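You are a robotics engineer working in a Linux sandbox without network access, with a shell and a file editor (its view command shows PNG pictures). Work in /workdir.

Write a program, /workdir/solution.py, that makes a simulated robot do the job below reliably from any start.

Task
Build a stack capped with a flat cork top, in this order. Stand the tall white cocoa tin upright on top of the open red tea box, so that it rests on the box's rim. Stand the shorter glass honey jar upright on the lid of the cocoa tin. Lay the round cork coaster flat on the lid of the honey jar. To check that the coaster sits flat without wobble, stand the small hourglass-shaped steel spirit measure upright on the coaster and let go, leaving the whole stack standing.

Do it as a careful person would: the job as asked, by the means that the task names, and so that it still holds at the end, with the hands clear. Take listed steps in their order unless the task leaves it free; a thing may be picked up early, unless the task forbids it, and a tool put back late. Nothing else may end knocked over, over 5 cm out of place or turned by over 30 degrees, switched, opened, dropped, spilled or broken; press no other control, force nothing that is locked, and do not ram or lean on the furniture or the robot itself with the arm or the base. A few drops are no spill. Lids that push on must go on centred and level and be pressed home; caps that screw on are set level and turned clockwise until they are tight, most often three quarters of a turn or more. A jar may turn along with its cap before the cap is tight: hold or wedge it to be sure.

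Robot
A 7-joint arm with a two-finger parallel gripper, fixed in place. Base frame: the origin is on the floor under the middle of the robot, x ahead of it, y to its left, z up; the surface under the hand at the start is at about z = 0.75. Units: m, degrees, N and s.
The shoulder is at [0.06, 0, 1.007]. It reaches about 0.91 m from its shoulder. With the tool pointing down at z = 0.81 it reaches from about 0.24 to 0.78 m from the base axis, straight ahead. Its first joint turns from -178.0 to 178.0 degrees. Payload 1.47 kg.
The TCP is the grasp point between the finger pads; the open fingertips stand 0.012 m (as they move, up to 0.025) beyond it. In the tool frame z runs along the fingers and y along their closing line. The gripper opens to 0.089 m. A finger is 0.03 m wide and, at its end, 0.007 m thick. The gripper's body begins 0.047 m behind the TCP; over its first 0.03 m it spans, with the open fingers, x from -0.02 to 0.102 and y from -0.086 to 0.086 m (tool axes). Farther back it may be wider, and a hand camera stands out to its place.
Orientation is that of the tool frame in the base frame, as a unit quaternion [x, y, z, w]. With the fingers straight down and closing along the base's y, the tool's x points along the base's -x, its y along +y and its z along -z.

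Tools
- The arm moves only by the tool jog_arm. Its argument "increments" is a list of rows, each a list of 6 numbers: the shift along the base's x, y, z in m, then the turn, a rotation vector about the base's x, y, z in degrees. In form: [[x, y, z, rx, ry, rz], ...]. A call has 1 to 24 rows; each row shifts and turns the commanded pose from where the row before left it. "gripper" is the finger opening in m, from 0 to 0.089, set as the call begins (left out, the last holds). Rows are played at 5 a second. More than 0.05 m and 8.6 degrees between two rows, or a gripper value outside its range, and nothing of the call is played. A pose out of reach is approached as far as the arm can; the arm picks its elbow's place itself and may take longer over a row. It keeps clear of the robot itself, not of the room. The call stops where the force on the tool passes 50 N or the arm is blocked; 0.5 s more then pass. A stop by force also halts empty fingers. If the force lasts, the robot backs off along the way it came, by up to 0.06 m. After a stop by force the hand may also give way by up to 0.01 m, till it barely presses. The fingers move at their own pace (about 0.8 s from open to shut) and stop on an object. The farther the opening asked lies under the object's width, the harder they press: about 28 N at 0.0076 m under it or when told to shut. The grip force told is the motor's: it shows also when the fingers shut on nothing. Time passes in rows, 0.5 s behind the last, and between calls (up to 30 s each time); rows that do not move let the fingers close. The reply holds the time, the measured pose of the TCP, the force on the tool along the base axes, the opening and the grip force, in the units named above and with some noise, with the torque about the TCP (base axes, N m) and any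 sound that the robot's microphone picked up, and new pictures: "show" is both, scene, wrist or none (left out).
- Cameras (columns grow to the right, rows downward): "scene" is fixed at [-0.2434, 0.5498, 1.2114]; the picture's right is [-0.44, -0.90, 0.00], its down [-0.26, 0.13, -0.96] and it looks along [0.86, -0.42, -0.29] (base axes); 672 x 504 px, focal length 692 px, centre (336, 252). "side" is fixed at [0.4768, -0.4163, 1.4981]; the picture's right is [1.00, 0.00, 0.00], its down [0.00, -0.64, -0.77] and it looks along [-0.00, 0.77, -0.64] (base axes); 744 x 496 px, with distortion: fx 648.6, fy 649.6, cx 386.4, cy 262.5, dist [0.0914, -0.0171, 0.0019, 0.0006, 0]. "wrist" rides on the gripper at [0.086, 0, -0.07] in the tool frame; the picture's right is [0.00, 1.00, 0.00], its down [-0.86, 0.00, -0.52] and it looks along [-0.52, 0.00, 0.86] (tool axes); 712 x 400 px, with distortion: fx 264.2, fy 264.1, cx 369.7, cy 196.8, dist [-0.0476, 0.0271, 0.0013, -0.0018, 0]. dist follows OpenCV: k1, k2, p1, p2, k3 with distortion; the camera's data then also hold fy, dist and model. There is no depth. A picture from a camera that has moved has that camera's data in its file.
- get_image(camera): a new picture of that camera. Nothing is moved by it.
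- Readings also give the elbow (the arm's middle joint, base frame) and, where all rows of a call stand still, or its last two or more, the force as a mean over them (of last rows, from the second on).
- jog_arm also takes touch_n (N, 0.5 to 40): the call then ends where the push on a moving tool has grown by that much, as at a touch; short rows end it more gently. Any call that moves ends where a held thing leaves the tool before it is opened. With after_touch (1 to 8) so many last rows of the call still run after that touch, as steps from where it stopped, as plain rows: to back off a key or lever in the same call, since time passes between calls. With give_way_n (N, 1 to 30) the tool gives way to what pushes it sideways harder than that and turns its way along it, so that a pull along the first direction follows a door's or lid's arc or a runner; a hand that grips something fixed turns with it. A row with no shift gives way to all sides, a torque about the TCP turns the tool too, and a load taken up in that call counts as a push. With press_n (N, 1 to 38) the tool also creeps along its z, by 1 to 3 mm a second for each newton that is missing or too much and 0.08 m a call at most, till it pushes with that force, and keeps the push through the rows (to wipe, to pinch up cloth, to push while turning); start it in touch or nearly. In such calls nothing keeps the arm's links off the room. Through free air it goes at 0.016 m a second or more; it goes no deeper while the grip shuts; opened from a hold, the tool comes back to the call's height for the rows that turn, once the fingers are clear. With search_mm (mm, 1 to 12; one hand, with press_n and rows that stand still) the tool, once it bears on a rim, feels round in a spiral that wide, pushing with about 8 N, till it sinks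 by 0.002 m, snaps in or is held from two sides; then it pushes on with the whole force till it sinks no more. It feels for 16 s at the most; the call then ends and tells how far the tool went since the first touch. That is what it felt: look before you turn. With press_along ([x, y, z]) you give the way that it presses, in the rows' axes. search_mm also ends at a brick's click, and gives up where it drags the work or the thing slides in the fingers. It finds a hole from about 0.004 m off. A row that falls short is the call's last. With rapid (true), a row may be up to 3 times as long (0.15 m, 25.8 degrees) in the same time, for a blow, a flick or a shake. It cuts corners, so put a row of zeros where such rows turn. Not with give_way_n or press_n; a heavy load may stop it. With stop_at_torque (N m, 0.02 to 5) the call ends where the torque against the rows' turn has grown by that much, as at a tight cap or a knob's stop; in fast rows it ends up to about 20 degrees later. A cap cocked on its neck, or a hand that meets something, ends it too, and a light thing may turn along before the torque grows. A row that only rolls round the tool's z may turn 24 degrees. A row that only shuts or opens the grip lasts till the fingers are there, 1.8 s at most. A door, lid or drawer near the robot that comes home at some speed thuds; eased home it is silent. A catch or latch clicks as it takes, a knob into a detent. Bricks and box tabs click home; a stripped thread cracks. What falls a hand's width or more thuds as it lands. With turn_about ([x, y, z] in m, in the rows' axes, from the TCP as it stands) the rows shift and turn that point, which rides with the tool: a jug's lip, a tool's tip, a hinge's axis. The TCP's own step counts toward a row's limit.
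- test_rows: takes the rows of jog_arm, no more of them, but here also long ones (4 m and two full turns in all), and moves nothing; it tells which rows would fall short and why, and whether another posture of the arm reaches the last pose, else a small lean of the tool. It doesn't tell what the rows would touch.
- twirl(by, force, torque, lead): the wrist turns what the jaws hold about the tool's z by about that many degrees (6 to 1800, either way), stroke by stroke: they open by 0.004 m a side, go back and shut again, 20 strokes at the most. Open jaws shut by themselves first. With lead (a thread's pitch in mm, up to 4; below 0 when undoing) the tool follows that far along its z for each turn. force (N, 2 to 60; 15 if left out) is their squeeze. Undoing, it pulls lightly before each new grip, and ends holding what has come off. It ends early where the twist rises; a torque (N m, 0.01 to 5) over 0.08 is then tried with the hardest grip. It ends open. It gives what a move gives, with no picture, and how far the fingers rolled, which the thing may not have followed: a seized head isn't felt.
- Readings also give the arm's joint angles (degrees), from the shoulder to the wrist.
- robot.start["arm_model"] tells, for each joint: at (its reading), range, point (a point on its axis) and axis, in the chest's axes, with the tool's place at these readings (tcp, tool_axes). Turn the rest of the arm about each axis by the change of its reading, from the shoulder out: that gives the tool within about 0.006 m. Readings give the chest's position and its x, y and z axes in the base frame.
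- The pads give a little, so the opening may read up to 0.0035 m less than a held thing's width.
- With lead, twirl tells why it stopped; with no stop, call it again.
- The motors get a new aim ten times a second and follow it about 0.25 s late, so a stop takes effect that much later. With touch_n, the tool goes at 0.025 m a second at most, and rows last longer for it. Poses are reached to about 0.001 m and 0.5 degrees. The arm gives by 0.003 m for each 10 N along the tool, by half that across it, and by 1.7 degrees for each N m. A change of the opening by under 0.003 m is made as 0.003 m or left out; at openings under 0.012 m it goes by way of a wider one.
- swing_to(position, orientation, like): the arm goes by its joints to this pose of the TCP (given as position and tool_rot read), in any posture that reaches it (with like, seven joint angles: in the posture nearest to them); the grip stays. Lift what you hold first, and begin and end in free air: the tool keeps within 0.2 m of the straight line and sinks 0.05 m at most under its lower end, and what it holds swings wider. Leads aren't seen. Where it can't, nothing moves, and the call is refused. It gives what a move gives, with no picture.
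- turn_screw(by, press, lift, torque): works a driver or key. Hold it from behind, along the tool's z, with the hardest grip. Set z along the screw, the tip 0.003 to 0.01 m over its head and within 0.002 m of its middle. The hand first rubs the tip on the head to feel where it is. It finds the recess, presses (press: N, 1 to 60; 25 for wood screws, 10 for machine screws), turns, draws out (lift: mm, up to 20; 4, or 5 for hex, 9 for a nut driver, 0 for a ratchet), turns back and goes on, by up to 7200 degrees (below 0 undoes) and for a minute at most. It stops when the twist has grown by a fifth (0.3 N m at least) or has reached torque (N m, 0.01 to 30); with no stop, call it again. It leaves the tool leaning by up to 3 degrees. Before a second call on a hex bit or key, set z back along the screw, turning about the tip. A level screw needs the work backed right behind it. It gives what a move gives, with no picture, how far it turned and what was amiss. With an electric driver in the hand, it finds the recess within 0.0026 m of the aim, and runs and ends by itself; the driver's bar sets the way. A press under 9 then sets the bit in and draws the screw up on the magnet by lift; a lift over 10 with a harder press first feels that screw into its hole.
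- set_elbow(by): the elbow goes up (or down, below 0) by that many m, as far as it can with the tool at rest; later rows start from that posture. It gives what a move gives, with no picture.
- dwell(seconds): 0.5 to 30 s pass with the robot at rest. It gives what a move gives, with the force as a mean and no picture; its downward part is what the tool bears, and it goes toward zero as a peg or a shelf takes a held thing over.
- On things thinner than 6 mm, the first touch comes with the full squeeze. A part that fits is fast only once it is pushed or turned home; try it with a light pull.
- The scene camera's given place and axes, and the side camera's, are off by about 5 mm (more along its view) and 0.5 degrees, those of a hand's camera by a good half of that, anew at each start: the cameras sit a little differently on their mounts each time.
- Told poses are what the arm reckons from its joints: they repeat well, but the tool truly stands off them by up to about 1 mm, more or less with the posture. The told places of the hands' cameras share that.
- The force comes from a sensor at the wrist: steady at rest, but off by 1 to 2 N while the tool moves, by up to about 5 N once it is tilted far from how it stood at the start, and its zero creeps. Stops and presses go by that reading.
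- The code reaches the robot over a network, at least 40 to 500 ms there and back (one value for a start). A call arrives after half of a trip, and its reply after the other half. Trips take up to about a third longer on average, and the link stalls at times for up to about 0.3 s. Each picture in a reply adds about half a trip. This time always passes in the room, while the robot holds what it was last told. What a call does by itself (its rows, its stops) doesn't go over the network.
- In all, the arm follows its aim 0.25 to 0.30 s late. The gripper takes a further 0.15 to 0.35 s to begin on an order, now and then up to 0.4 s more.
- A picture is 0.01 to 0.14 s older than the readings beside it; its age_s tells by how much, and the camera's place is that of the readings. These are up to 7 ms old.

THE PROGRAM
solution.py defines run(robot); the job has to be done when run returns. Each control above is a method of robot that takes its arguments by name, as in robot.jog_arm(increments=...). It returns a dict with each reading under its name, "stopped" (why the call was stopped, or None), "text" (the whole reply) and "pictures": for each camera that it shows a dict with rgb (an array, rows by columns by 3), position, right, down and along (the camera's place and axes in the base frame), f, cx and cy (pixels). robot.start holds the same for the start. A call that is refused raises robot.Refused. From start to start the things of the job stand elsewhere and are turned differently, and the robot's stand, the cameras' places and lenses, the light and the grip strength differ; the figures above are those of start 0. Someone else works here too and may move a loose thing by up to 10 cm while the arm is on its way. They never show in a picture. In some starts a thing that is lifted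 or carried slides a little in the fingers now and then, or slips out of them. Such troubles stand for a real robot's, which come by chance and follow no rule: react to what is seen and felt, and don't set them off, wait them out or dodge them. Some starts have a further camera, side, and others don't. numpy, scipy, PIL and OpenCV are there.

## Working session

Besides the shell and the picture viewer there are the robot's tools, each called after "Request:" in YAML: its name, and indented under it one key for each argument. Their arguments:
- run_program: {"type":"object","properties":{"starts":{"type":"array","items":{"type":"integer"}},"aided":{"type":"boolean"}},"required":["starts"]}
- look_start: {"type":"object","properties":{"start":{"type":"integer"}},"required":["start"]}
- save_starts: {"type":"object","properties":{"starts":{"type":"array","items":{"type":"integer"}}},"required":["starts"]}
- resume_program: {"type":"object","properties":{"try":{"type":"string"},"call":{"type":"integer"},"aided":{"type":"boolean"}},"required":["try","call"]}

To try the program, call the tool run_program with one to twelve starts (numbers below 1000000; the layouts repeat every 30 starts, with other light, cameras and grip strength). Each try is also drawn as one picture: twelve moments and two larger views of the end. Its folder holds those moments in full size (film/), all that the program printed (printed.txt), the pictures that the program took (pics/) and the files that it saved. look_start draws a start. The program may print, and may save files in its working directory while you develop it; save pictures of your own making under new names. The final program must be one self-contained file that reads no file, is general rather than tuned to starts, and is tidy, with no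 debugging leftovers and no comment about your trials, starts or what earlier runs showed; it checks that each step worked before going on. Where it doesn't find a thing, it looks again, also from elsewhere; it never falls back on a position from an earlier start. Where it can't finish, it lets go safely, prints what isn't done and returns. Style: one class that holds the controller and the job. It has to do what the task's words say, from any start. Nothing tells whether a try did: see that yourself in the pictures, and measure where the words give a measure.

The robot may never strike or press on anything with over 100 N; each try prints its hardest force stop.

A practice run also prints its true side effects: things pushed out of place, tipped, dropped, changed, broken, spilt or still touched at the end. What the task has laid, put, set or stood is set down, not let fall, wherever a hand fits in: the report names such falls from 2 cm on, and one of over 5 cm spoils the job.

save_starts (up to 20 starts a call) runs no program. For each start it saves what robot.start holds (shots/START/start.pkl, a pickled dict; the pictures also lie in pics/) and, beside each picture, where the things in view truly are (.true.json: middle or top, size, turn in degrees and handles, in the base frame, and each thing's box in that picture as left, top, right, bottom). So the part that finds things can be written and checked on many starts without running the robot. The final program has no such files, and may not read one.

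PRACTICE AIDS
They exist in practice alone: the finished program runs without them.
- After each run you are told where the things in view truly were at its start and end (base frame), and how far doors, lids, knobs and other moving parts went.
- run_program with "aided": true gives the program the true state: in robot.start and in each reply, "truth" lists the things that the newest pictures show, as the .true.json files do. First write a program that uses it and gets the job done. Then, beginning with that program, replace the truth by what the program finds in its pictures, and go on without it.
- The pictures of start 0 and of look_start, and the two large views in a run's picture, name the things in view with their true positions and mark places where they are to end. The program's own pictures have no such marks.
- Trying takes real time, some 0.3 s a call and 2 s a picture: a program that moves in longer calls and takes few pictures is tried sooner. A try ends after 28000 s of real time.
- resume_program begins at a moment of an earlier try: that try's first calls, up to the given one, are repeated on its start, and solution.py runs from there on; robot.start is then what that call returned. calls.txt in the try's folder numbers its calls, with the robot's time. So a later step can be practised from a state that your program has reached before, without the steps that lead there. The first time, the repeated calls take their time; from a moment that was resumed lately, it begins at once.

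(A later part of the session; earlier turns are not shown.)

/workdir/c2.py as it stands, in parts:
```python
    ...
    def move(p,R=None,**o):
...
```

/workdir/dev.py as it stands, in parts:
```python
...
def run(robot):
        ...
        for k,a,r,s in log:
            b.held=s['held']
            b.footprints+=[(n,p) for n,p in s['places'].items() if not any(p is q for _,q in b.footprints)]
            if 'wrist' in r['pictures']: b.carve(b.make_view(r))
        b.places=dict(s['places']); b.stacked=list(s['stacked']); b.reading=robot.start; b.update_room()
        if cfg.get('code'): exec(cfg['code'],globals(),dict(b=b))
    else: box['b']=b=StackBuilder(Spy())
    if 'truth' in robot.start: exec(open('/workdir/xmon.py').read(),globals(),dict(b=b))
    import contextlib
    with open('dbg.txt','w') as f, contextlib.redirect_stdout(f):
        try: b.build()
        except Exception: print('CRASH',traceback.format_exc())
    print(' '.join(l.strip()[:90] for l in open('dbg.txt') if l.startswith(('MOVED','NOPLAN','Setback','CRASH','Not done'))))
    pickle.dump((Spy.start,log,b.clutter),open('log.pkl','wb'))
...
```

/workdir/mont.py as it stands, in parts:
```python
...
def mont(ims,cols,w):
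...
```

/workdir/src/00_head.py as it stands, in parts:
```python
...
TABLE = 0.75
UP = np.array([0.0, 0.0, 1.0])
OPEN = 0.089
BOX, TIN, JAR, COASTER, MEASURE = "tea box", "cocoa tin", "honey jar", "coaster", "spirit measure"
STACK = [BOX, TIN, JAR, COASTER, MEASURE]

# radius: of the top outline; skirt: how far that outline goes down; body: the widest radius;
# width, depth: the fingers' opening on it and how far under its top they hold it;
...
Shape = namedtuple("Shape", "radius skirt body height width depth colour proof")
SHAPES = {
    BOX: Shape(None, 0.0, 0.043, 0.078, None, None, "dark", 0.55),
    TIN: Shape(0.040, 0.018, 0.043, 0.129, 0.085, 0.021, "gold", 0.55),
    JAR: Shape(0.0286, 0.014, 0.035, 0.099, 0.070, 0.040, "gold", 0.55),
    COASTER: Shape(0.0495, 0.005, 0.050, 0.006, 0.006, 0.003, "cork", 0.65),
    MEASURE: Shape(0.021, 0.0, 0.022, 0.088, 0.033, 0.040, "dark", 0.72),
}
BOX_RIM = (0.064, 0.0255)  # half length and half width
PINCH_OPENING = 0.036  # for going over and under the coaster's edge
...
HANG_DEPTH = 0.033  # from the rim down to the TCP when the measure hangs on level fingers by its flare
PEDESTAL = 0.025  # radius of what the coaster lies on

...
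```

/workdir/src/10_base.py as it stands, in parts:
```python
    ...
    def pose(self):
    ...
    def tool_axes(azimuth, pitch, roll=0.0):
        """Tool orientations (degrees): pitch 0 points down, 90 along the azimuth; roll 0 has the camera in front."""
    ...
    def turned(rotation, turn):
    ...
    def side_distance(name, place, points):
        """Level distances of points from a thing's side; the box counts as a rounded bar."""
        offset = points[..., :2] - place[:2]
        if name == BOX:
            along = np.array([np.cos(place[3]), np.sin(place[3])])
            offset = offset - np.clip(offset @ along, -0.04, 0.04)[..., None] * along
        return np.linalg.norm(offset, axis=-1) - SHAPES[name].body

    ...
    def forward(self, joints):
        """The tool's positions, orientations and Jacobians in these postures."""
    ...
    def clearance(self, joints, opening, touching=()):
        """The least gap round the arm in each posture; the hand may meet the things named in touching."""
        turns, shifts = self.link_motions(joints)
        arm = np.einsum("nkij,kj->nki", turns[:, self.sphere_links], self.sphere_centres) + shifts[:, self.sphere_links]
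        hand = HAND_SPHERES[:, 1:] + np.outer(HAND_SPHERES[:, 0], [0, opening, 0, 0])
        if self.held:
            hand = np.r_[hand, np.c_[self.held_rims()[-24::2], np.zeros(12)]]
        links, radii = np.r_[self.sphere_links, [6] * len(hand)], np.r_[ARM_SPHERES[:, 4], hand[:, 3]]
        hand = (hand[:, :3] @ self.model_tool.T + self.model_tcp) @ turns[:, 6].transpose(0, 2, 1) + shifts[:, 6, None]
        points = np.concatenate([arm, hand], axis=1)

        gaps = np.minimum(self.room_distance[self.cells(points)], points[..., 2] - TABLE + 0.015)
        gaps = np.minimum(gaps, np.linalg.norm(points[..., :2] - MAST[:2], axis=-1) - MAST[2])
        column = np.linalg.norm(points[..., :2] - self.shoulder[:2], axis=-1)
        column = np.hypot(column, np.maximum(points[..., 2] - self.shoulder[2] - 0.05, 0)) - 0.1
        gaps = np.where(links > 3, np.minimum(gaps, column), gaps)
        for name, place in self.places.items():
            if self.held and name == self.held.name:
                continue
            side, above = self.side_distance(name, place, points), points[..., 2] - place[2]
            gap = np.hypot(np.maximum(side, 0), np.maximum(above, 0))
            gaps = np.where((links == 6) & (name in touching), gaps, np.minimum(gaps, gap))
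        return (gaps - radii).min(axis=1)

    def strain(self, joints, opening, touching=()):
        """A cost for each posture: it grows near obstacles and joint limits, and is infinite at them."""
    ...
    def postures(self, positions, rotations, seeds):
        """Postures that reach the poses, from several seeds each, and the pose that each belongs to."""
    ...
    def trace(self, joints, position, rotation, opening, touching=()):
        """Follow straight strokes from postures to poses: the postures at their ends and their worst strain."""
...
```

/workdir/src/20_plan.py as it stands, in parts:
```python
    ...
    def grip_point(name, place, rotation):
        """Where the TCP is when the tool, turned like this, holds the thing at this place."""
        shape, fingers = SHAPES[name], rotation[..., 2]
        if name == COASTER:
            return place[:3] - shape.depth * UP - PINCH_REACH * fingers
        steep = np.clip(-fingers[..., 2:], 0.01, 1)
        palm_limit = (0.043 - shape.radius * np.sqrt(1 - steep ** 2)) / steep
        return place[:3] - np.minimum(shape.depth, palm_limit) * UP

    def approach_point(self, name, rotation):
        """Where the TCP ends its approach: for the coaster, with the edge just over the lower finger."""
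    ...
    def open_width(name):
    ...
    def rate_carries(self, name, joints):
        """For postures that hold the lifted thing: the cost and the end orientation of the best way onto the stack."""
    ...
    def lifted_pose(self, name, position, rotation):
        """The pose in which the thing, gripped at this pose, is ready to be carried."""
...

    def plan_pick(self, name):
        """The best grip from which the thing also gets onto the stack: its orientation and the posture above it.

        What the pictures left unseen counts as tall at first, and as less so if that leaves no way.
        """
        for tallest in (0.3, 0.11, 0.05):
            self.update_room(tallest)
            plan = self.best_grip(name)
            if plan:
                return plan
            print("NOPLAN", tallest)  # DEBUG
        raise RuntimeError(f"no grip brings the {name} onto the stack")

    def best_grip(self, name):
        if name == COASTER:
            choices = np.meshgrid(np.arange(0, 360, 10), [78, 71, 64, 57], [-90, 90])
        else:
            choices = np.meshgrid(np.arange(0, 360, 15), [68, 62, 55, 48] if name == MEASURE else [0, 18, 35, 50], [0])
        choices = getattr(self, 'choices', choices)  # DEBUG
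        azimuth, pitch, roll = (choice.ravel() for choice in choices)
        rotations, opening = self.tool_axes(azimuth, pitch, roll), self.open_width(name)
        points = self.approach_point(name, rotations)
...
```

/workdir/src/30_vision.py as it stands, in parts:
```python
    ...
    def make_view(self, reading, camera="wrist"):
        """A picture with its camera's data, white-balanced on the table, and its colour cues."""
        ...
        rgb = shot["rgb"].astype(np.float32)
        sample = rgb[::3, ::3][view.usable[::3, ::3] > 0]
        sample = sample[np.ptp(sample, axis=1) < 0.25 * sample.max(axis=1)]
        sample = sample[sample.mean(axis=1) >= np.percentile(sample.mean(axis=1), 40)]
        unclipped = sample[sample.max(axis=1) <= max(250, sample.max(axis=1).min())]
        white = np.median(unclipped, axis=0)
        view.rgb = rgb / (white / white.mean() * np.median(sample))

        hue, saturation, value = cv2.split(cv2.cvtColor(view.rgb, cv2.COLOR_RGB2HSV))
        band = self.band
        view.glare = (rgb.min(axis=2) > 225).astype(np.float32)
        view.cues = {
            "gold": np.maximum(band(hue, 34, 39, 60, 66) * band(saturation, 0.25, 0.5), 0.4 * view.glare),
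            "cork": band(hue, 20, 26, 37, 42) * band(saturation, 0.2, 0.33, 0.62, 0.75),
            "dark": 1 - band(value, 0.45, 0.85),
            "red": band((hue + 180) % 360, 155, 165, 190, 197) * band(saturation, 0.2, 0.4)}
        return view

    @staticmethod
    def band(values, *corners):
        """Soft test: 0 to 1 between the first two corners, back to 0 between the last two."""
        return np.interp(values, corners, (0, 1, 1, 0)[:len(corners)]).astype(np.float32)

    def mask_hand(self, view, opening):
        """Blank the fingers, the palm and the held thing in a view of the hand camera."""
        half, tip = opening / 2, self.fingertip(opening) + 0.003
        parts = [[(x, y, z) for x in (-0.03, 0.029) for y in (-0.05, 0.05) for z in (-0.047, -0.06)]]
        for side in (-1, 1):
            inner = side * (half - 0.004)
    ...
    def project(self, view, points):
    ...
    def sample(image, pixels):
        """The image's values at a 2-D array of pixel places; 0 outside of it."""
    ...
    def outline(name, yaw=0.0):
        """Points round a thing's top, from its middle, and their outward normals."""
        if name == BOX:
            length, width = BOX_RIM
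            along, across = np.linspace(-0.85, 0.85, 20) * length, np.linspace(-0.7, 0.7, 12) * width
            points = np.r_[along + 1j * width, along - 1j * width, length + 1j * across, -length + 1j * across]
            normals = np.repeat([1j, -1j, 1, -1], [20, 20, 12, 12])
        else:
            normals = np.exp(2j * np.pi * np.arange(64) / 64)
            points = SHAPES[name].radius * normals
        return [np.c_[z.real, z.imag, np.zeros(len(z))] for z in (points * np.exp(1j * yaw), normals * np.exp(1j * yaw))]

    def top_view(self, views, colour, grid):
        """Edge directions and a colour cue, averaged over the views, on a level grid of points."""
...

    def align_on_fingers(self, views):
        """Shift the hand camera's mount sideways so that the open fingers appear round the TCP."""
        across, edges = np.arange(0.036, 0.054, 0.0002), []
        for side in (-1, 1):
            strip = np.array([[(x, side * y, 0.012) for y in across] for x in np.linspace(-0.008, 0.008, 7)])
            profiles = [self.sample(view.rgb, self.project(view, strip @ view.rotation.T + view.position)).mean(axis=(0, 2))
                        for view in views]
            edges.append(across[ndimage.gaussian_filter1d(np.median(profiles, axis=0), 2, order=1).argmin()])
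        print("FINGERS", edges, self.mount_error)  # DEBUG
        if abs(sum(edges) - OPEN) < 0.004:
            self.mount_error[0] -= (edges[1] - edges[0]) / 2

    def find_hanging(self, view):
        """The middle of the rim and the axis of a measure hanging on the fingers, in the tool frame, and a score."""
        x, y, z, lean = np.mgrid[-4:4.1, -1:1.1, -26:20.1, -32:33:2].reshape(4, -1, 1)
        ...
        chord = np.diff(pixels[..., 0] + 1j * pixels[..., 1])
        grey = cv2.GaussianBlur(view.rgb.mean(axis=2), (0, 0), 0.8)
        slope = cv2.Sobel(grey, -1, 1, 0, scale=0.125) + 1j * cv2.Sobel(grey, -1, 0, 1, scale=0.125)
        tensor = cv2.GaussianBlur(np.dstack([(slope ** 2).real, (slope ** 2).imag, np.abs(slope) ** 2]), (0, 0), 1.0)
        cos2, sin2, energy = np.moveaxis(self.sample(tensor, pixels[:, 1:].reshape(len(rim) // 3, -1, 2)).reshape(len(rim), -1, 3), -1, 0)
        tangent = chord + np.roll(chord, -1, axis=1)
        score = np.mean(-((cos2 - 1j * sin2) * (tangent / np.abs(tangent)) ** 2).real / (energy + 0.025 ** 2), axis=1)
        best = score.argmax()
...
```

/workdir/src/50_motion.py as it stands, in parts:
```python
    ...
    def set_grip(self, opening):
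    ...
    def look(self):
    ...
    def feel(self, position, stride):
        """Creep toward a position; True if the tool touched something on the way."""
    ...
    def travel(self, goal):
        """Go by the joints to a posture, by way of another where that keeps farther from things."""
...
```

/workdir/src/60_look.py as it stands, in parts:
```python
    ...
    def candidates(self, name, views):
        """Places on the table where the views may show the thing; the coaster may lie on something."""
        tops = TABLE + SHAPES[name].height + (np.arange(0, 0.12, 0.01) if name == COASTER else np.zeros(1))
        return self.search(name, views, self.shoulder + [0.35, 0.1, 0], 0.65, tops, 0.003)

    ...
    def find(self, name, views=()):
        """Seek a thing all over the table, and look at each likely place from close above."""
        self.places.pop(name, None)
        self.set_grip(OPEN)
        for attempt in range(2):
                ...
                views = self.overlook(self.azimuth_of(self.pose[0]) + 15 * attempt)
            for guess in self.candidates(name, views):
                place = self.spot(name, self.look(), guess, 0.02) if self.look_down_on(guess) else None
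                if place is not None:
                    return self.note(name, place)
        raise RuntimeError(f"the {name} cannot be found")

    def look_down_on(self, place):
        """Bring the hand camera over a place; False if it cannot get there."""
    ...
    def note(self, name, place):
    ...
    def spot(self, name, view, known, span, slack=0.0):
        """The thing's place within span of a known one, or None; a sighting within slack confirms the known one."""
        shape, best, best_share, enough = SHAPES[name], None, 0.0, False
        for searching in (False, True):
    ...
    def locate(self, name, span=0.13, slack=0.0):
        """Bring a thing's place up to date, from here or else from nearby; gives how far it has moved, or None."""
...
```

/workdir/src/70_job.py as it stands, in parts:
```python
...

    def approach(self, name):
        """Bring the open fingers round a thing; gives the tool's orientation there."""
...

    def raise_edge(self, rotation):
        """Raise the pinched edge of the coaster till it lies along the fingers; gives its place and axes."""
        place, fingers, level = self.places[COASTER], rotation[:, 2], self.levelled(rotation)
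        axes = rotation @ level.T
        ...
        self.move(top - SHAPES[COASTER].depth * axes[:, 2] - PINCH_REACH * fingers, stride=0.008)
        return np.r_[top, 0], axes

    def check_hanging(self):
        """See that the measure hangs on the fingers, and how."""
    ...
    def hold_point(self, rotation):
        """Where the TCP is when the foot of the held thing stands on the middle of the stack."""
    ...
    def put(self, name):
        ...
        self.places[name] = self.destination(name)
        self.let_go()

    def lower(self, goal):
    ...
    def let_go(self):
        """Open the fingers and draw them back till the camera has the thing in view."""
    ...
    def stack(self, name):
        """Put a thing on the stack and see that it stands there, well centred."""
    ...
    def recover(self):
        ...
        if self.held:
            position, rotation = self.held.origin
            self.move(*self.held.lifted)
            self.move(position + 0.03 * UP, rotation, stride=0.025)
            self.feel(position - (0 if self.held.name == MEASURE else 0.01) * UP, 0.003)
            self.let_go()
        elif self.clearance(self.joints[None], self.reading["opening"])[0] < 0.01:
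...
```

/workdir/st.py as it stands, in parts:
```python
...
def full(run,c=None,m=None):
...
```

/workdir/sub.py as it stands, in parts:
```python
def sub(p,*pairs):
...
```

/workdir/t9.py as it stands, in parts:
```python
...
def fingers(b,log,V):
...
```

View /workdir/view/a.jpg

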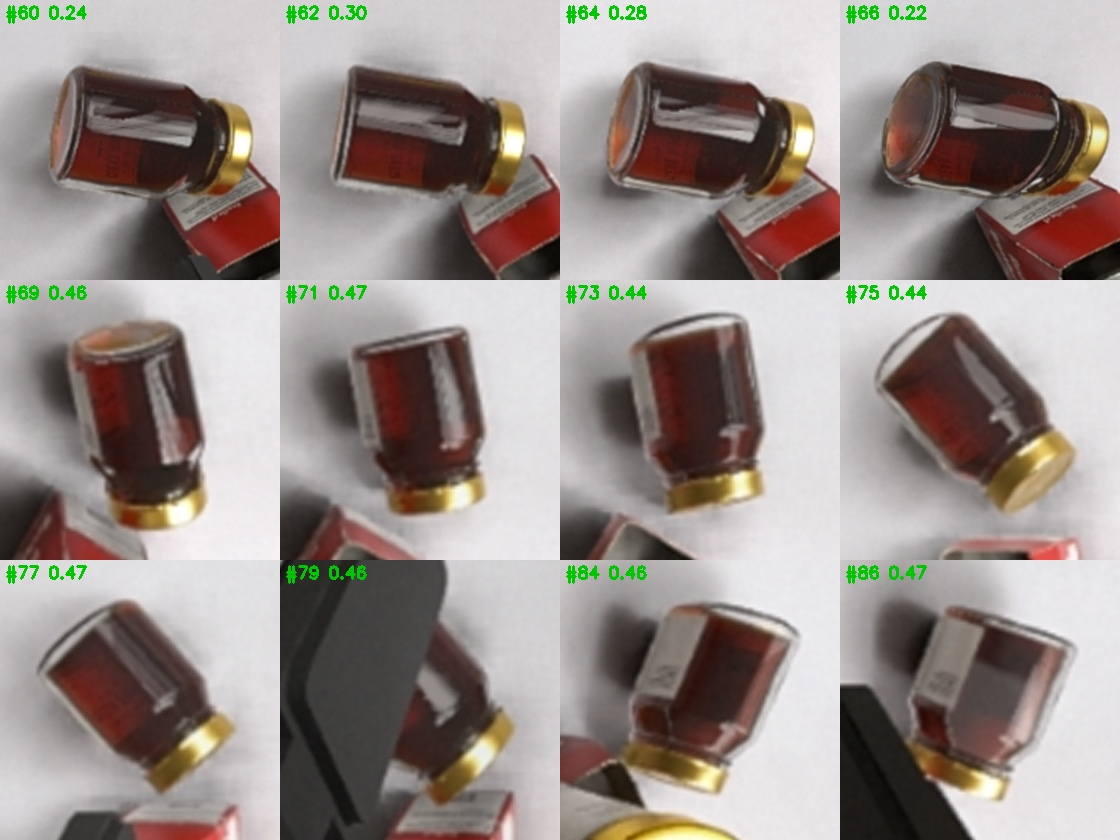

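```bash
cd /workdir && cp -r src src_ctx3 && python3 - <<'E'
from sub import sub
sub('00_head.py',("""STACK = [BOX, TIN, JAR, COASTER, MEASURE]
""","""STACK = [BOX, TIN, JAR, COASTER, MEASURE]
FALLEN = "fallen honey jar"  # the jar on its side; its yaw points from foot to lid
"""),("""    COASTER: Shape(0.0495""","""    FALLEN: Shape(0.0286, 0.014, 0.035, 0.099, 0.070, 0.052, "gold", 0.45),
    COASTER: Shape(0.0495"""))
sub('10_base.py',('''the box counts as a rounded bar."""''','''the box and the fallen jar count as rounded bars."""'''),
("""        if name == BOX:
            along = np.array([np.cos(place[3]), np.sin(place[3])])
""","""        if name in (BOX, FALLEN):
            along = np.array([np.cos(place[3]), np.sin(place[3])])
"""),
('''    @staticmethod
    def cells(points):''','''    @staticmethod
    def frame(name, place):
        """The middle of a thing's own top, and its axes: the third runs from its foot to that top."""
        if name != FALLEN:
            return place[:3], np.eye(3)
        shape, along = SHAPES[name], np.array([np.cos(place[3]), np.sin(place[3]), 0])
        return place[:3] - shape.body * UP + shape.height / 2 * along, np.c_[-UP, np.cross(UP, along), along]

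    @staticmethod
    def cells(points):'''))
sub('20_plan.py',('''    @staticmethod
    def grip_point(name, place, rotation):''','''    def grip_point(self, name, place, rotation):'''),
("""        steep = np.clip(-fingers[..., 2:], 0.01, 1)
""","""        top, axes = self.frame(name, place)
        steep = np.clip(-fingers @ axes[:, 2:], 0.01, 1)
"""),("return place[:3] - np.minimum(shape.depth, palm_limit) * UP","return top - np.minimum(shape.depth, palm_limit) * axes[:, 2]"))
s=open('src/20_plan.py').read()
a=s.index('    def best_grip'); e=s.index('    @staticmethod\n    def standoff')
s=s[:a]+'''    def grips(self, name):
        """Tool orientations in which a thing may be gripped, and a cost for each."""
        if name == COASTER:
            choices = np.arange(0, 360, 10), [78, 71, 64, 57], [-90, 90]
        elif name == FALLEN:
            choices = [-18, -9, 0, 9, 18], [100, 90, 80, 70, 60, 50], [0]
        else:
            choices = np.arange(0, 360, 15), [68, 62, 55, 48] if name == MEASURE else [0, 9, 18, 35, 50], [0]
        azimuth, pitch, roll = (choice.ravel() for choice in np.meshgrid(*choices))
        cost = (90 - pitch) / 12 if name in (COASTER, MEASURE) else ((pitch - 70 * (name == FALLEN)) / 40) ** 2
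        return self.frame(name, self.places[name])[1] @ self.tool_axes(azimuth, pitch, roll), cost

    def best_grip(self, name):
        rotations, bias = self.grips(name)
        points, opening = self.approach_point(name, rotations), self.open_width(name)
        joints, index = self.postures(points, rotations, 8)
        cost = self.strain(joints, opening, [name])
        keep = np.flatnonzero(np.isfinite(cost))
        if not len(keep):
            return None
        joints, index, cost = joints[keep], index[keep], cost[keep]
        point, rotation = points[index], rotations[index]

        standoff = point - self.standoff(name) * rotation[..., 2]
        above, way_in = self.trace(joints, standoff, rotation, opening, [name])
        rise = 0.14 if name == COASTER else 0.05
        above, way_down = self.trace(above, standoff + rise * UP, rotation, opening, [name])
        way_up = self.trace(joints, point + SHORT_LIFT * UP, rotation, opening, [name])[1]
        cost = np.max([cost, way_in, way_down, way_up], axis=0) + bias[index]
        cost += 0.05 * np.abs(above - self.joints).sum(axis=1)

        order = np.argsort(cost)[:np.isfinite(cost).sum()]
        order = order[np.sort(np.unique(index[order] * 2 + (joints[order, 4] > 0), return_index=True)[1])]
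        best, best_cost, swinging = None, np.inf, np.inf if name in (COASTER, MEASURE) else SWING_COST
        for first in range(0, len(order), 30):
            batch = order[first:first + 30]
            if cost[batch[0]] >= best_cost:
                break
            total = cost[batch] + np.minimum(self.rate_lifts(name, joints[batch]), swinging)
            if total.min() < best_cost:
                best, best_cost = batch[total.argmin()], total.min()
        if best is None:
            return None
        print("PLAN", name, "cost %.2f %.2f" % (best_cost, cost[best]), 0, np.degrees(np.arccos(-rotation[best, 2, 2])).round().astype(int), 0, np.degrees(joints[best]).round())  # DEBUG
        return rotation[best], above[best]

'''+s[e:]
s=s.replace('''    def plan_pick(self, name):''','''    def rate_lifts(self, name, joints):
        """For postures that grip the thing: the cost of lifting it and carrying it onto the stack in straight strokes."""
        if name == FALLEN:
            return np.full(len(joints), np.inf)
        lifted = self.lifted_pose(name, *self.forward(joints)[:2])
        joints, cost = self.trace(joints, *lifted, self.open_width(name), [name])
        return np.maximum(cost, self.rate_carries(name, joints)[0])

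    def plan_pick(self, name):''')
open('src/20_plan.py','w').write(s)
sub('00_head.py',("""PEDESTAL = 0.025""","""SHORT_LIFT = 0.08  # a lidded thing that can't be carried straight is lifted this far and then swung
SWING_COST = 6.0  # what that counts as, against the strain of straight strokes
PEDESTAL = 0.025"""))

sub('30_vision.py',('''            "red": band((hue + 180) % 360, 155, 165, 190, 197) * band(saturation, 0.2, 0.4)}''',
'''            "honey": band((hue + 180) % 360, 140, 160, 205, 215) * band(saturation, 0.12, 0.3) * (1 - band(value, 0.6, 0.8))}'''),
('''    def align_on_fingers(self, views):''','''    def rate_fallen(self, places, views):
        """How much the views look like the jar lying at each of these places."""
        along = np.c_[np.cos(places[:, 3]), np.sin(places[:, 3]), 0 * places[:, 3]][:, None]
        middle, means = places[:, None, :3] - SHAPES[FALLEN].body * UP, []
        for colour, patches in FALLEN_PATCHES:
            offset, radius, angle = np.concatenate([np.reshape(np.meshgrid(*patch), (3, -1)) for patch in patches], axis=1)[..., None]
            total, weights = 0.0, 0.0
            for view in views:
                across = np.cross(along, view.origin - middle)
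                distance = np.linalg.norm(across, axis=-1, keepdims=True)
                across /= distance
                outward = np.cos(np.radians(angle)) * np.cross(across, along) + np.sin(np.radians(angle)) * across
                pixels = self.project(view, middle + offset * along + radius * outward)
                weight = self.sample(view.usable, pixels) / distance[..., 0] ** 2
                total, weights = total + weight * self.sample(view.cues[colour], pixels), weights + weight
            means.append(np.mean(total / (weights + 0.5), axis=1))
        return np.sqrt(np.maximum(means[0] - means[1], 0) * np.maximum(means[2] - means[3], 0))

    def fit_fallen(self, views, guesses):
        """The best place of the fallen jar at or near one of these guesses, or None."""
        steps = np.mgrid[-3:4, -3:4, 0:1, -3:4].reshape(4, -1).T * [0.004, 0.004, 0, 0.1]
        for scale in (1, 0.4, 0.15, 0):
            scores = self.rate_fallen(guesses, views)
            guesses = guesses[scores.argmax()] + scale * steps
        print("FALLEN", guesses[0].round(4), scores.max().round(2))  # DEBUG
        return guesses[0] if scores.max() > SHAPES[FALLEN].proof else None

    def align_on_fingers(self, views):'''))
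sub('00_head.py',("""BOX_RIM = (""","""# Where the fallen jar shows a colour, and where it doesn't: offsets along it, radii, angles from the line of sight.
FALLEN_PATCHES = [
    ("gold", [([0.0365, 0.0415, 0.0465], 0.029, [-65, -45, -20, 20, 45, 65])]),
    ("gold", [([0.0305], 0.029, [-65, -45, -20, 20, 45, 65]), ([0.038, 0.045], 0.0335, [-90, 90])]),
    ("honey", [([0.029], 0.027, [-50, 0, 50]), ([0.012, -0.005, -0.022, -0.037], 0.033, [-60, -25, 25, 60])]),
    ("honey", [([0.012, -0.005, -0.022, -0.037], 0.038, [-90, 90])])]
BOX_RIM = ("""))

sub('60_look.py',('''        """Seek a thing all over the table, and look at each likely place from close above."""
        self.places.pop(name, None)
''','''        """Seek a thing all over the table and confirm it from close above; gives the name that it was found under."""
        self.places.pop(name, None)
'''),('''            for guess in self.candidates(name, views):
                place = self.spot(name, self.look(), guess, 0.02) if self.look_down_on(guess) else None
                if place is not None:
                    return self.note(name, place)
''','''            for sought in [JAR, FALLEN] if name == JAR else [name]:
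                for guess in self.candidates(sought, views):
                    place = self.spot(sought, self.look(), guess, 0.02) if self.look_down_on(guess) else None
                    if place is not None:
                        self.note(sought, place)
                        return sought
'''),('''        tops = TABLE + SHAPES[name].height + (''','''        if name == FALLEN:
            ground = self.voxels[:, :, 0] * [1, 1, 0] + (TABLE + 2 * SHAPES[name].body) * UP
            gold = self.top_view(views, "gold", ground - 0.02 * UP)[2] * self.table
            lids = ground.reshape(-1, 3)[np.argsort(-gold.ravel())[:200]]
            yaws = np.radians(np.arange(0, 360, 15))
            guesses = [np.r_[lid - 0.04 * np.array([np.cos(yaw), np.sin(yaw), 0]), yaw] for lid in lids for yaw in yaws]
            place = self.fit_fallen(views, np.array(guesses))
            return [] if place is None else [place]
        tops = TABLE + SHAPES[name].height + ('''),
('''        shape, best, best_share, enough''','''        if name == FALLEN:
            return self.fit_fallen([view], known + np.mgrid[-8:9, -8:9, 0:1, -2:3].reshape(4, -1).T * [0.008, 0.008, 0, 0.2])
        shape, best, best_share, enough'''))

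s=open('src/70_job.py').read()
a=s.index('    def approach(self'); e=s.index('    def raise_edge')
s=s[:a]+'''    def approach(self, thing):
        """Bring the open fingers round a thing; gives the name that it was found under."""
        for _ in range(4):
            name = thing if thing in self.places else FALLEN if FALLEN in self.places else self.find(thing)
            rotation, above = self.plan_pick(name)
            self.set_grip(self.open_width(name))
            self.travel(above)
            for _ in range(2):
                moved = self.locate(name)
                if moved is None or moved > 0.015:
                    break
                self.move(self.approach_point(name, rotation) - self.standoff(name) * rotation[:, 2], rotation)
            else:
                if self.feel(self.approach_point(name, rotation), 0.004):
                    raise RuntimeError(f"the fingers touched something at the {name}")
                return name
            print("MOVED", name, moved)  # DEBUG
            if moved is None:
                del self.places[name]
        raise RuntimeError(f"the {thing} does not keep its place")

    def pick(self, thing):
        """Grip a thing and lift it, upright, to its carrying height."""
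        name = self.approach(thing)
        self.set_grip(SHAPES[name].width if name == MEASURE else 0.0)
        top, axes = self.raise_edge() if name == COASTER else self.frame(name, self.places[name])
        if abs(self.reading["opening"] - SHAPES[name].width + 0.001) > 0.004:
            raise RuntimeError(f"the fingers did not close on the {name}")

        position, rotation = self.pose
        straight = name in (COASTER, MEASURE) or self.rate_lifts(name, self.joints[None])[0] < SWING_COST
        lifted = self.lifted_pose(name, position, rotation) if straight else (position + SHORT_LIFT * UP, rotation)
        self.held = SimpleNamespace(name=thing, opening=self.reading["opening"], axes=rotation.T @ axes,
                                    top=rotation.T @ (top - position) * [1, name == COASTER, 1],
                                    origin=self.pose, lifted=lifted, swung_from=None)
        self.places[thing] = self.places.pop(name)
        if name == COASTER:
            self.level_off()
        self.move(*lifted, stride=0.025)
        if name == MEASURE:
            self.check_hanging()
        elif not straight:
            self.swing_over_stack()

    def level_off(self):
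        """Bring the coaster level as soon as the hand has room for it, so that its weight can't draw it out."""
        position, (top, level) = self.pose[0], self.held.lifted
        stops = position + np.outer(np.linspace(0.025, top[2] - position[2], 15), UP)
        roomy = self.trace(np.tile(self.joints, (len(stops), 1)), stops, level, self.held.opening, [COASTER])[1] < 3
        if roomy.any():
            self.move(stops[roomy.argmax()], level, stride=0.025)

    def swing_over_stack(self):
        """Go by the joints to where the held thing is upright above the stack."""
        rotations = self.turned(self.held.axes.T, np.outer(np.radians(np.arange(0, 360, 20)), UP))
        joints, _ = self.postures(self.hold_point(rotations) + 0.06 * UP, rotations, 4)
        joints = joints[np.isfinite(self.strain(joints, self.held.opening))] if len(joints) else joints
        if not len(joints):
            raise RuntimeError(f"the {self.held.name} cannot be brought over the stack")
        cost = self.strain(joints, self.held.opening) + 0.2 * np.abs(joints - self.joints).sum(axis=1)
        self.held.swung_from = self.joints
        self.travel(joints[cost.argmin()])

'''+s[e:]
open('src/70_job.py','w').write(s)
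sub('70_job.py',('''    def raise_edge(self, rotation):
        """Raise the pinched edge of the coaster till it lies along the fingers; gives its place and axes."""
        place, fingers''','''    def raise_edge(self):
        """Raise the pinched edge of the coaster till it lies along the fingers; gives its top and axes."""
        rotation = self.pose[1]
        place, fingers'''),("return np.r_[top, 0], axes","return top, axes"))
E
python3 dev.py; cat > t23.py <<'E'
from st import *
import time
m,b,log=full('021_start51',110)
views=[b.make_view(r) for k,a,r,s in log[68:110] if 'wrist' in r['pictures']]
b.held=None; t=time.time(); P=b.candidates(m.FALLEN,views); print(P,time.time()-t, 'truth .475 .242',np.arctan2(-.034,-.028)+2*np.pi)
for c in (60,62,64,66): b.spot(m.FALLEN,b.make_view(log[c-1][2]),P[0],.02)
b.places.pop(m.JAR,None); b.note(m.FALLEN,P[0]); b.stacked=[m.BOX,m.TIN]
try: b.plan_pick(m.FALLEN)
except RuntimeError as e: print(e)
print('none:'); b.candidates(m.FALLEN,[b.make_view(r) for k,a,r,s in log[:28] if 'wrist' in r['pictures']])
m,b,log=full('021_start45'); b.stacked.append(m.TIN); b.plan_pick(m.JAR)
E
python3 t23.py
```

```text
FALLEN [0.476 0.242 0.82  3.972] 0.49
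[array([0.476, 0.242, 0.82 , 3.972])] 0.6319992542266846 truth .475 .242 4.023464592169828
FALLEN [0.479 0.238 0.82  4.202] 0.57
FALLEN [0.479 0.238 0.82  4.197] 0.58
FALLEN [0.478 0.238 0.82  4.212] 0.59
FALLEN [0.477 0.239 0.82  3.972] 0.59
NOTE fallen honey jar [0.476 0.242 0.82  3.972] t 209.2
PLAN fallen honey jar cost 9.31 3.31 0 9 0 [ 26.  21.   1. 122.  12.  41. 150.]
none:
FALLEN [0.504 0.311 0.82  5.991] 0.19
PLAN honey jar cost 3.60 2.14 0 9 0 [30. 47. -1. 76. -7. 51. 49.]
```

```bash
cd /workdir && cat > fv.py <<'E'
from st import *
import cv2
from mont import mont
def tile(m,b,r,P,Z=280,cues=True):
    v=b.make_view(r); top,ax=b.frame(m.FALLEN,P); mid=top-.0495*ax[:,2]; c=b.project(v,mid); d=(mid-v.origin)@v.axes[:,2]
    s_=Z/(.15*264/d); M=np.array([[s_,0,Z/2-s_*c[0]],[0,s_,Z/2-s_*c[1]]]); W=lambda x:cv2.warpAffine(x,M,(Z,Z),flags=cv2.INTER_LINEAR)
    im=W(r['pictures']['wrist']['rgb'][...,::-1]); cu=W((np.dstack([v.cues['honey'],v.cues['gold'],v.cues['gold']])*255*v.usable[...,None]).astype(np.uint8))
    an=np.linspace(0,6.28,40)[:,None]
    for s,rad in((0,.029),(.016,.029),(.037,.035),(.099,.035)):
        for p in b.project(v,top-s*ax[:,2]+rad*(np.cos(an)*ax[:,0]+np.sin(an)*ax[:,1])): cv2.circle(im,tuple(np.round(M@np.r_[p,1]).astype(int).tolist()),1,(0,255,0),-1)
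    return [im,cu] if cues else [im]
E
python3 - <<'E'
from fv import *
m,b,log=full('021_start51',110); b.held=None
P=np.array([.475,.242,.82,4.02]); ims=[]
for c in (60,62,66,71): ims+=tile(m,b,log[c-1][2],P)
cv2.imwrite('view/a.jpg',mont(ims,4,280))
E
```

```text
(no output)
```

View /workdir/view/a.jpg

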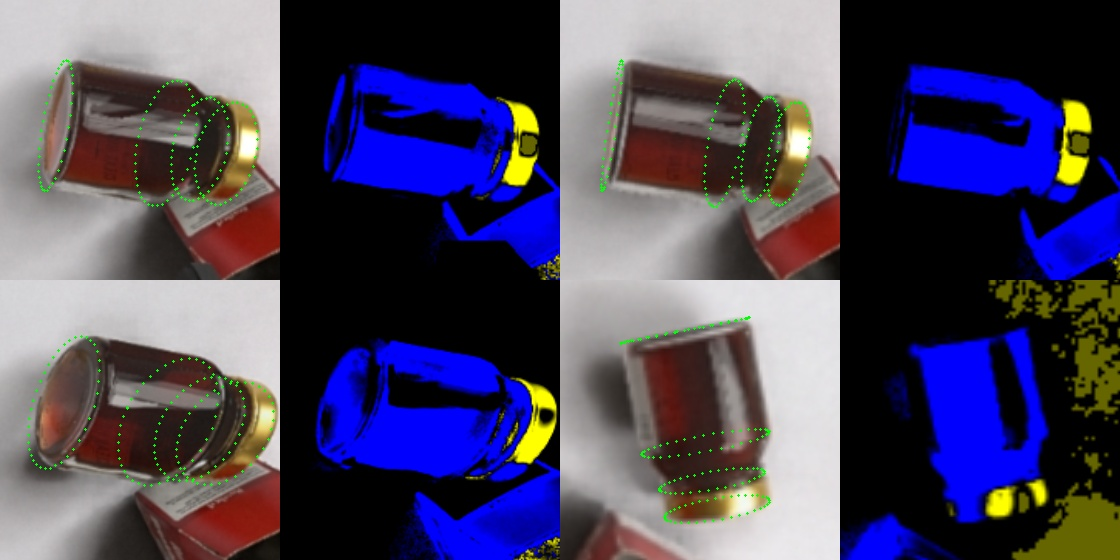

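```bash
cd /workdir && python3 - <<'E'
from sub import sub
s=open('src/30_vision.py').read()
a=s.index('    def rate_fallen'); e=s.index('    def align_on_fingers')
s=s[:a]+s[e:]
a=s.index('    def find_hanging')
s=s[:a]+'''    def follows_edges(self, view, curves):
        """For each curve of points: how well the edges in a view run along it, from -1 to 1."""
        pixels = self.project(view, curves)
        chords = pixels[:, 2:] - pixels[:, :-2]
        turn = 2 * np.arctan2(chords[..., 1], chords[..., 0])
        cos2, sin2 = np.moveaxis(self.sample(view.edges, pixels[:, 1:-1]), -1, 0)
        return -np.mean(cos2 * np.cos(turn) + sin2 * np.sin(turn), axis=1)

    def find_hanging(self, view):
        """The middle of the rim and the axis of a measure hanging on the fingers, in the tool frame, and a score."""
        x, y, z, lean = np.mgrid[-4:4.1:9j, -1:1.1, -26:20.1, -32:33:2].reshape(4, -1, 1)
        middle = np.stack([HANG_DEPTH + x / 1000, y / 1000, z / 1000], axis=-1)
        axis = np.stack([np.cos(np.radians(lean)), 0 * lean, np.sin(np.radians(lean))], axis=-1)
        angle = np.arange(34)[:, None] * np.pi / 16
        rim = middle + SHAPES[MEASURE].radius * (np.cos(angle) * [0, 1, 0] + np.sin(angle) * np.cross(axis, [0, 1, 0]))
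        score = np.concatenate([self.follows_edges(view, part @ view.rotation.T + view.position)
                                for part in np.array_split(rim, 3)])
        best = score.argmax()
        return middle[best, 0], axis[best, 0], score[best]

    def on_fallen(self, view, places, offsets, radii, angles):
        """Points on the jar at each place: offsets along it, radii, and angles (degrees) from the line of sight."""
        along = np.c_[np.cos(places[:, 3]), np.sin(places[:, 3]), 0 * places[:, 3]][:, None]
        middle = places[:, None, :3] - SHAPES[FALLEN].body * UP
        across = np.cross(along, view.origin - middle)
        across /= np.linalg.norm(across, axis=-1, keepdims=True)
        offset, radius, angle = np.reshape(np.meshgrid(offsets, radii, np.radians(angles)), (3, -1, 1))
        return middle + offset * along + radius * (np.cos(angle) * np.cross(across, along) + np.sin(angle) * across)

    def rate_fallen(self, places, views):
        """How much the views look like the jar lying at each of these places."""
        total, weights = np.zeros((3, len(places))), 0.5
        for view in views:
            shown = self.project(view, self.on_fallen(view, places, [-0.04, 0, 0.045], 0.03, [-80, 80]))
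            weight = self.sample(view.usable, shown).min(axis=1) / np.sum((places[:, :3] - view.origin) ** 2, axis=1)
            if not weight.any():
                continue
            for colour, share, *patch in FALLEN_PATCHES:
                cue = self.sample(view.cues[colour], self.project(view, self.on_fallen(view, places, *patch)))
                total[int(colour == "honey")] += weight * share * cue.mean(axis=1)
            for edge in FALLEN_EDGES:
                total[2] += weight * self.follows_edges(view, self.on_fallen(view, places, *edge)) / len(FALLEN_EDGES)
            weights = weights + weight
        return np.cbrt(np.prod(np.maximum(total / weights, 0), axis=0))

    def fit_fallen(self, views, guesses):
        """The best place of the fallen jar at or near one of these guesses, or None."""
        steps = np.mgrid[-3:4, -3:4, 0:1, -3:4].reshape(4, -1).T * [0.004, 0.004, 0, 0.1]
        for scale in (1, 0.4, 0.15, 0):
            scores = self.rate_fallen(guesses, views)
            guesses = guesses[scores.argmax()] + scale * steps
        print("FALLEN", guesses[0].round(4), scores.max().round(2))  # DEBUG
        return guesses[0] if scores.max() > SHAPES[FALLEN].proof else None

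'''
s=s.replace('''        hue, saturation, value = cv2.split''','''        grey = cv2.GaussianBlur(view.rgb.mean(axis=2), (0, 0), 0.8)
        gx, gy = (cv2.Sobel(grey, -1, dx, 1 - dx, scale=0.125) for dx in (1, 0))
        tensor = cv2.GaussianBlur(np.dstack([gx * gx - gy * gy, 2 * gx * gy, gx * gx + gy * gy]), (0, 0), 1.0)
        view.edges = tensor[..., :2] / (tensor[..., 2:] + 0.025 ** 2)

        hue, saturation, value = cv2.split''').replace("-4:4.1:9j","-4:4.1")
open('src/30_vision.py','w').write(s)
s=open('src/00_head.py').read()
a=s.index('# Where the fallen jar'); e=s.index('BOX_RIM = (')
s=s[:a]+'''# How the fallen jar looks: colour patches with their weights, and edges. See on_fallen for the numbers.
FALLEN_PATCHES = [
    ("gold", 1.0, [0.038, 0.046], 0.029, [-65, -45, -20, 20, 45, 65]),
    ("gold", -0.5, 0.028, 0.029, [-65, -45, -20, 20, 45, 65]),
    ("gold", -0.5, [0.038, 0.046], 0.036, [-90, 90]),
    ("honey", 1.0, [0.024, 0.012, -0.005, -0.022, -0.037], 0.031, [-60, -25, 25, 60]),
    ("honey", -1.0, [0.012, -0.005, -0.022, -0.037], 0.041, [-90, 90])]
FALLEN_EDGES = ([(np.linspace(-0.045, 0.012, 10), 0.0335, side) for side in (-90, 90)]
                + [(offset, radius, np.arange(-84, 85, 14)) for offset, radius in ((0.049, 0.029), (0.035, 0.029), (-0.047, 0.033))])
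'''+s[e:]
s=s.replace('"gold", 0.45)','"gold", 0.35)')
open('src/00_head.py','w').write(s)
sub('70_job.py',("""origin=self.pose, lifted=lifted, swung_from=None)
        self.places[thing] = self.places.pop(name)
""","""source={name: self.places.pop(name)}, origin=self.pose, lifted=lifted,
                                    swung_from=None)
"""),("""            position, rotation = self.held.origin
            self.move(*self.held.lifted)
""","""            position, rotation = self.held.origin
            if self.held.swung_from is not None:
                self.travel(self.held.swung_from)
            self.move(*self.held.lifted)
"""),("""            self.let_go()
        elif""","""            self.places.update(self.held.source)
            self.let_go()
        elif"""))
sub('10_base.py',("""            if self.held and name == self.held.name:
                continue
""",""))
s=open('dev.py').read()
if 'drop.py' not in s:
    s=s.replace("    import contextlib\n","    if os.path.exists('/workdir/drop.on'): exec(open('/workdir/drop.py').read(),globals(),dict(b=b))\n    import contextlib\n")
    open('dev.py','w').write(s)
open('drop.py','w').write('''def hook(b):
    mv=b.move; done=[]
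    def move(p,R=None,**o):
        if b.held and b.held.name==JAR and not done:
            done.append(1); rng=np.random.default_rng(int(abs(p[0])*1e5)); a=rng.uniform(0,6.28)
            p0,R0=b.pose; mv(p0+.11*UP,b.turned(R0,np.radians(rng.uniform(8,16))*np.array([np.cos(a),np.sin(a),0])))
            b.set_grip(OPEN)
        mv(p,R,**o)
    b.move=move
hook(b)
''')
E
python3 dev.py; python3 t23.py; touch drop.on; grep -n "places\[" src/70_job.py src/20_plan.py | cut -c1-140
```

```text
FALLEN [0.475 0.242 0.82  4.002] 0.55
[array([0.475, 0.242, 0.82 , 4.002])] 1.256788730621338 truth .475 .242 4.023464592169828
FALLEN [0.476 0.24  0.82  3.962] 0.64
FALLEN [0.476 0.239 0.82  3.947] 0.63
FALLEN [0.475 0.241 0.82  4.002] 0.61
FALLEN [0.476 0.239 0.82  3.982] 0.63
NOTE fallen honey jar [0.475 0.242 0.82  4.002] t 209.2
PLAN fallen honey jar cost 9.31 3.31 0 9 0 [ 27.  21.   1. 122.  12.  41. 149.]
none:
FALLEN [0.514 0.313 0.82  6.   ] 0.14
PLAN honey jar cost 3.60 2.14 0 9 0 [30. 47. -1. 76. -7. 51. 49.]
src/70_job.py:22:                del self.places[name]
src/70_job.py:29:        top, axes = self.raise_edge() if name == COASTER else self.frame(name, self.places[name])
src/70_job.py:70:        place, fingers, level = self.places[COASTER], rotation[:, 2], self.levelled(rotation)
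src/70_job.py:88:        return self.places[self.stacked[-1]][:3] - rotation @ foot
src/70_job.py:118:        self.places[name] = self.destination(name)
src/70_job.py:152:            del self.places[name]
src/20_plan.py:15:        place, fingers = self.places[name], rotation[..., 2]
src/20_plan.py:29:        return self.places[self.stacked[-1]] + [0, 0, SHAPES[name].height, 0]
src/20_plan.py:33:        way = np.linspace(self.places[name][:2], self.destination(name)[:2], 30)
src/20_plan.py:60:        rise = self.carry_top(name) - self.places[name][2]
src/20_plan.py:94:        return self.frame(name, self.places[name])[1] @ self.tool_axes(azimuth, pitch, roll), cost
```

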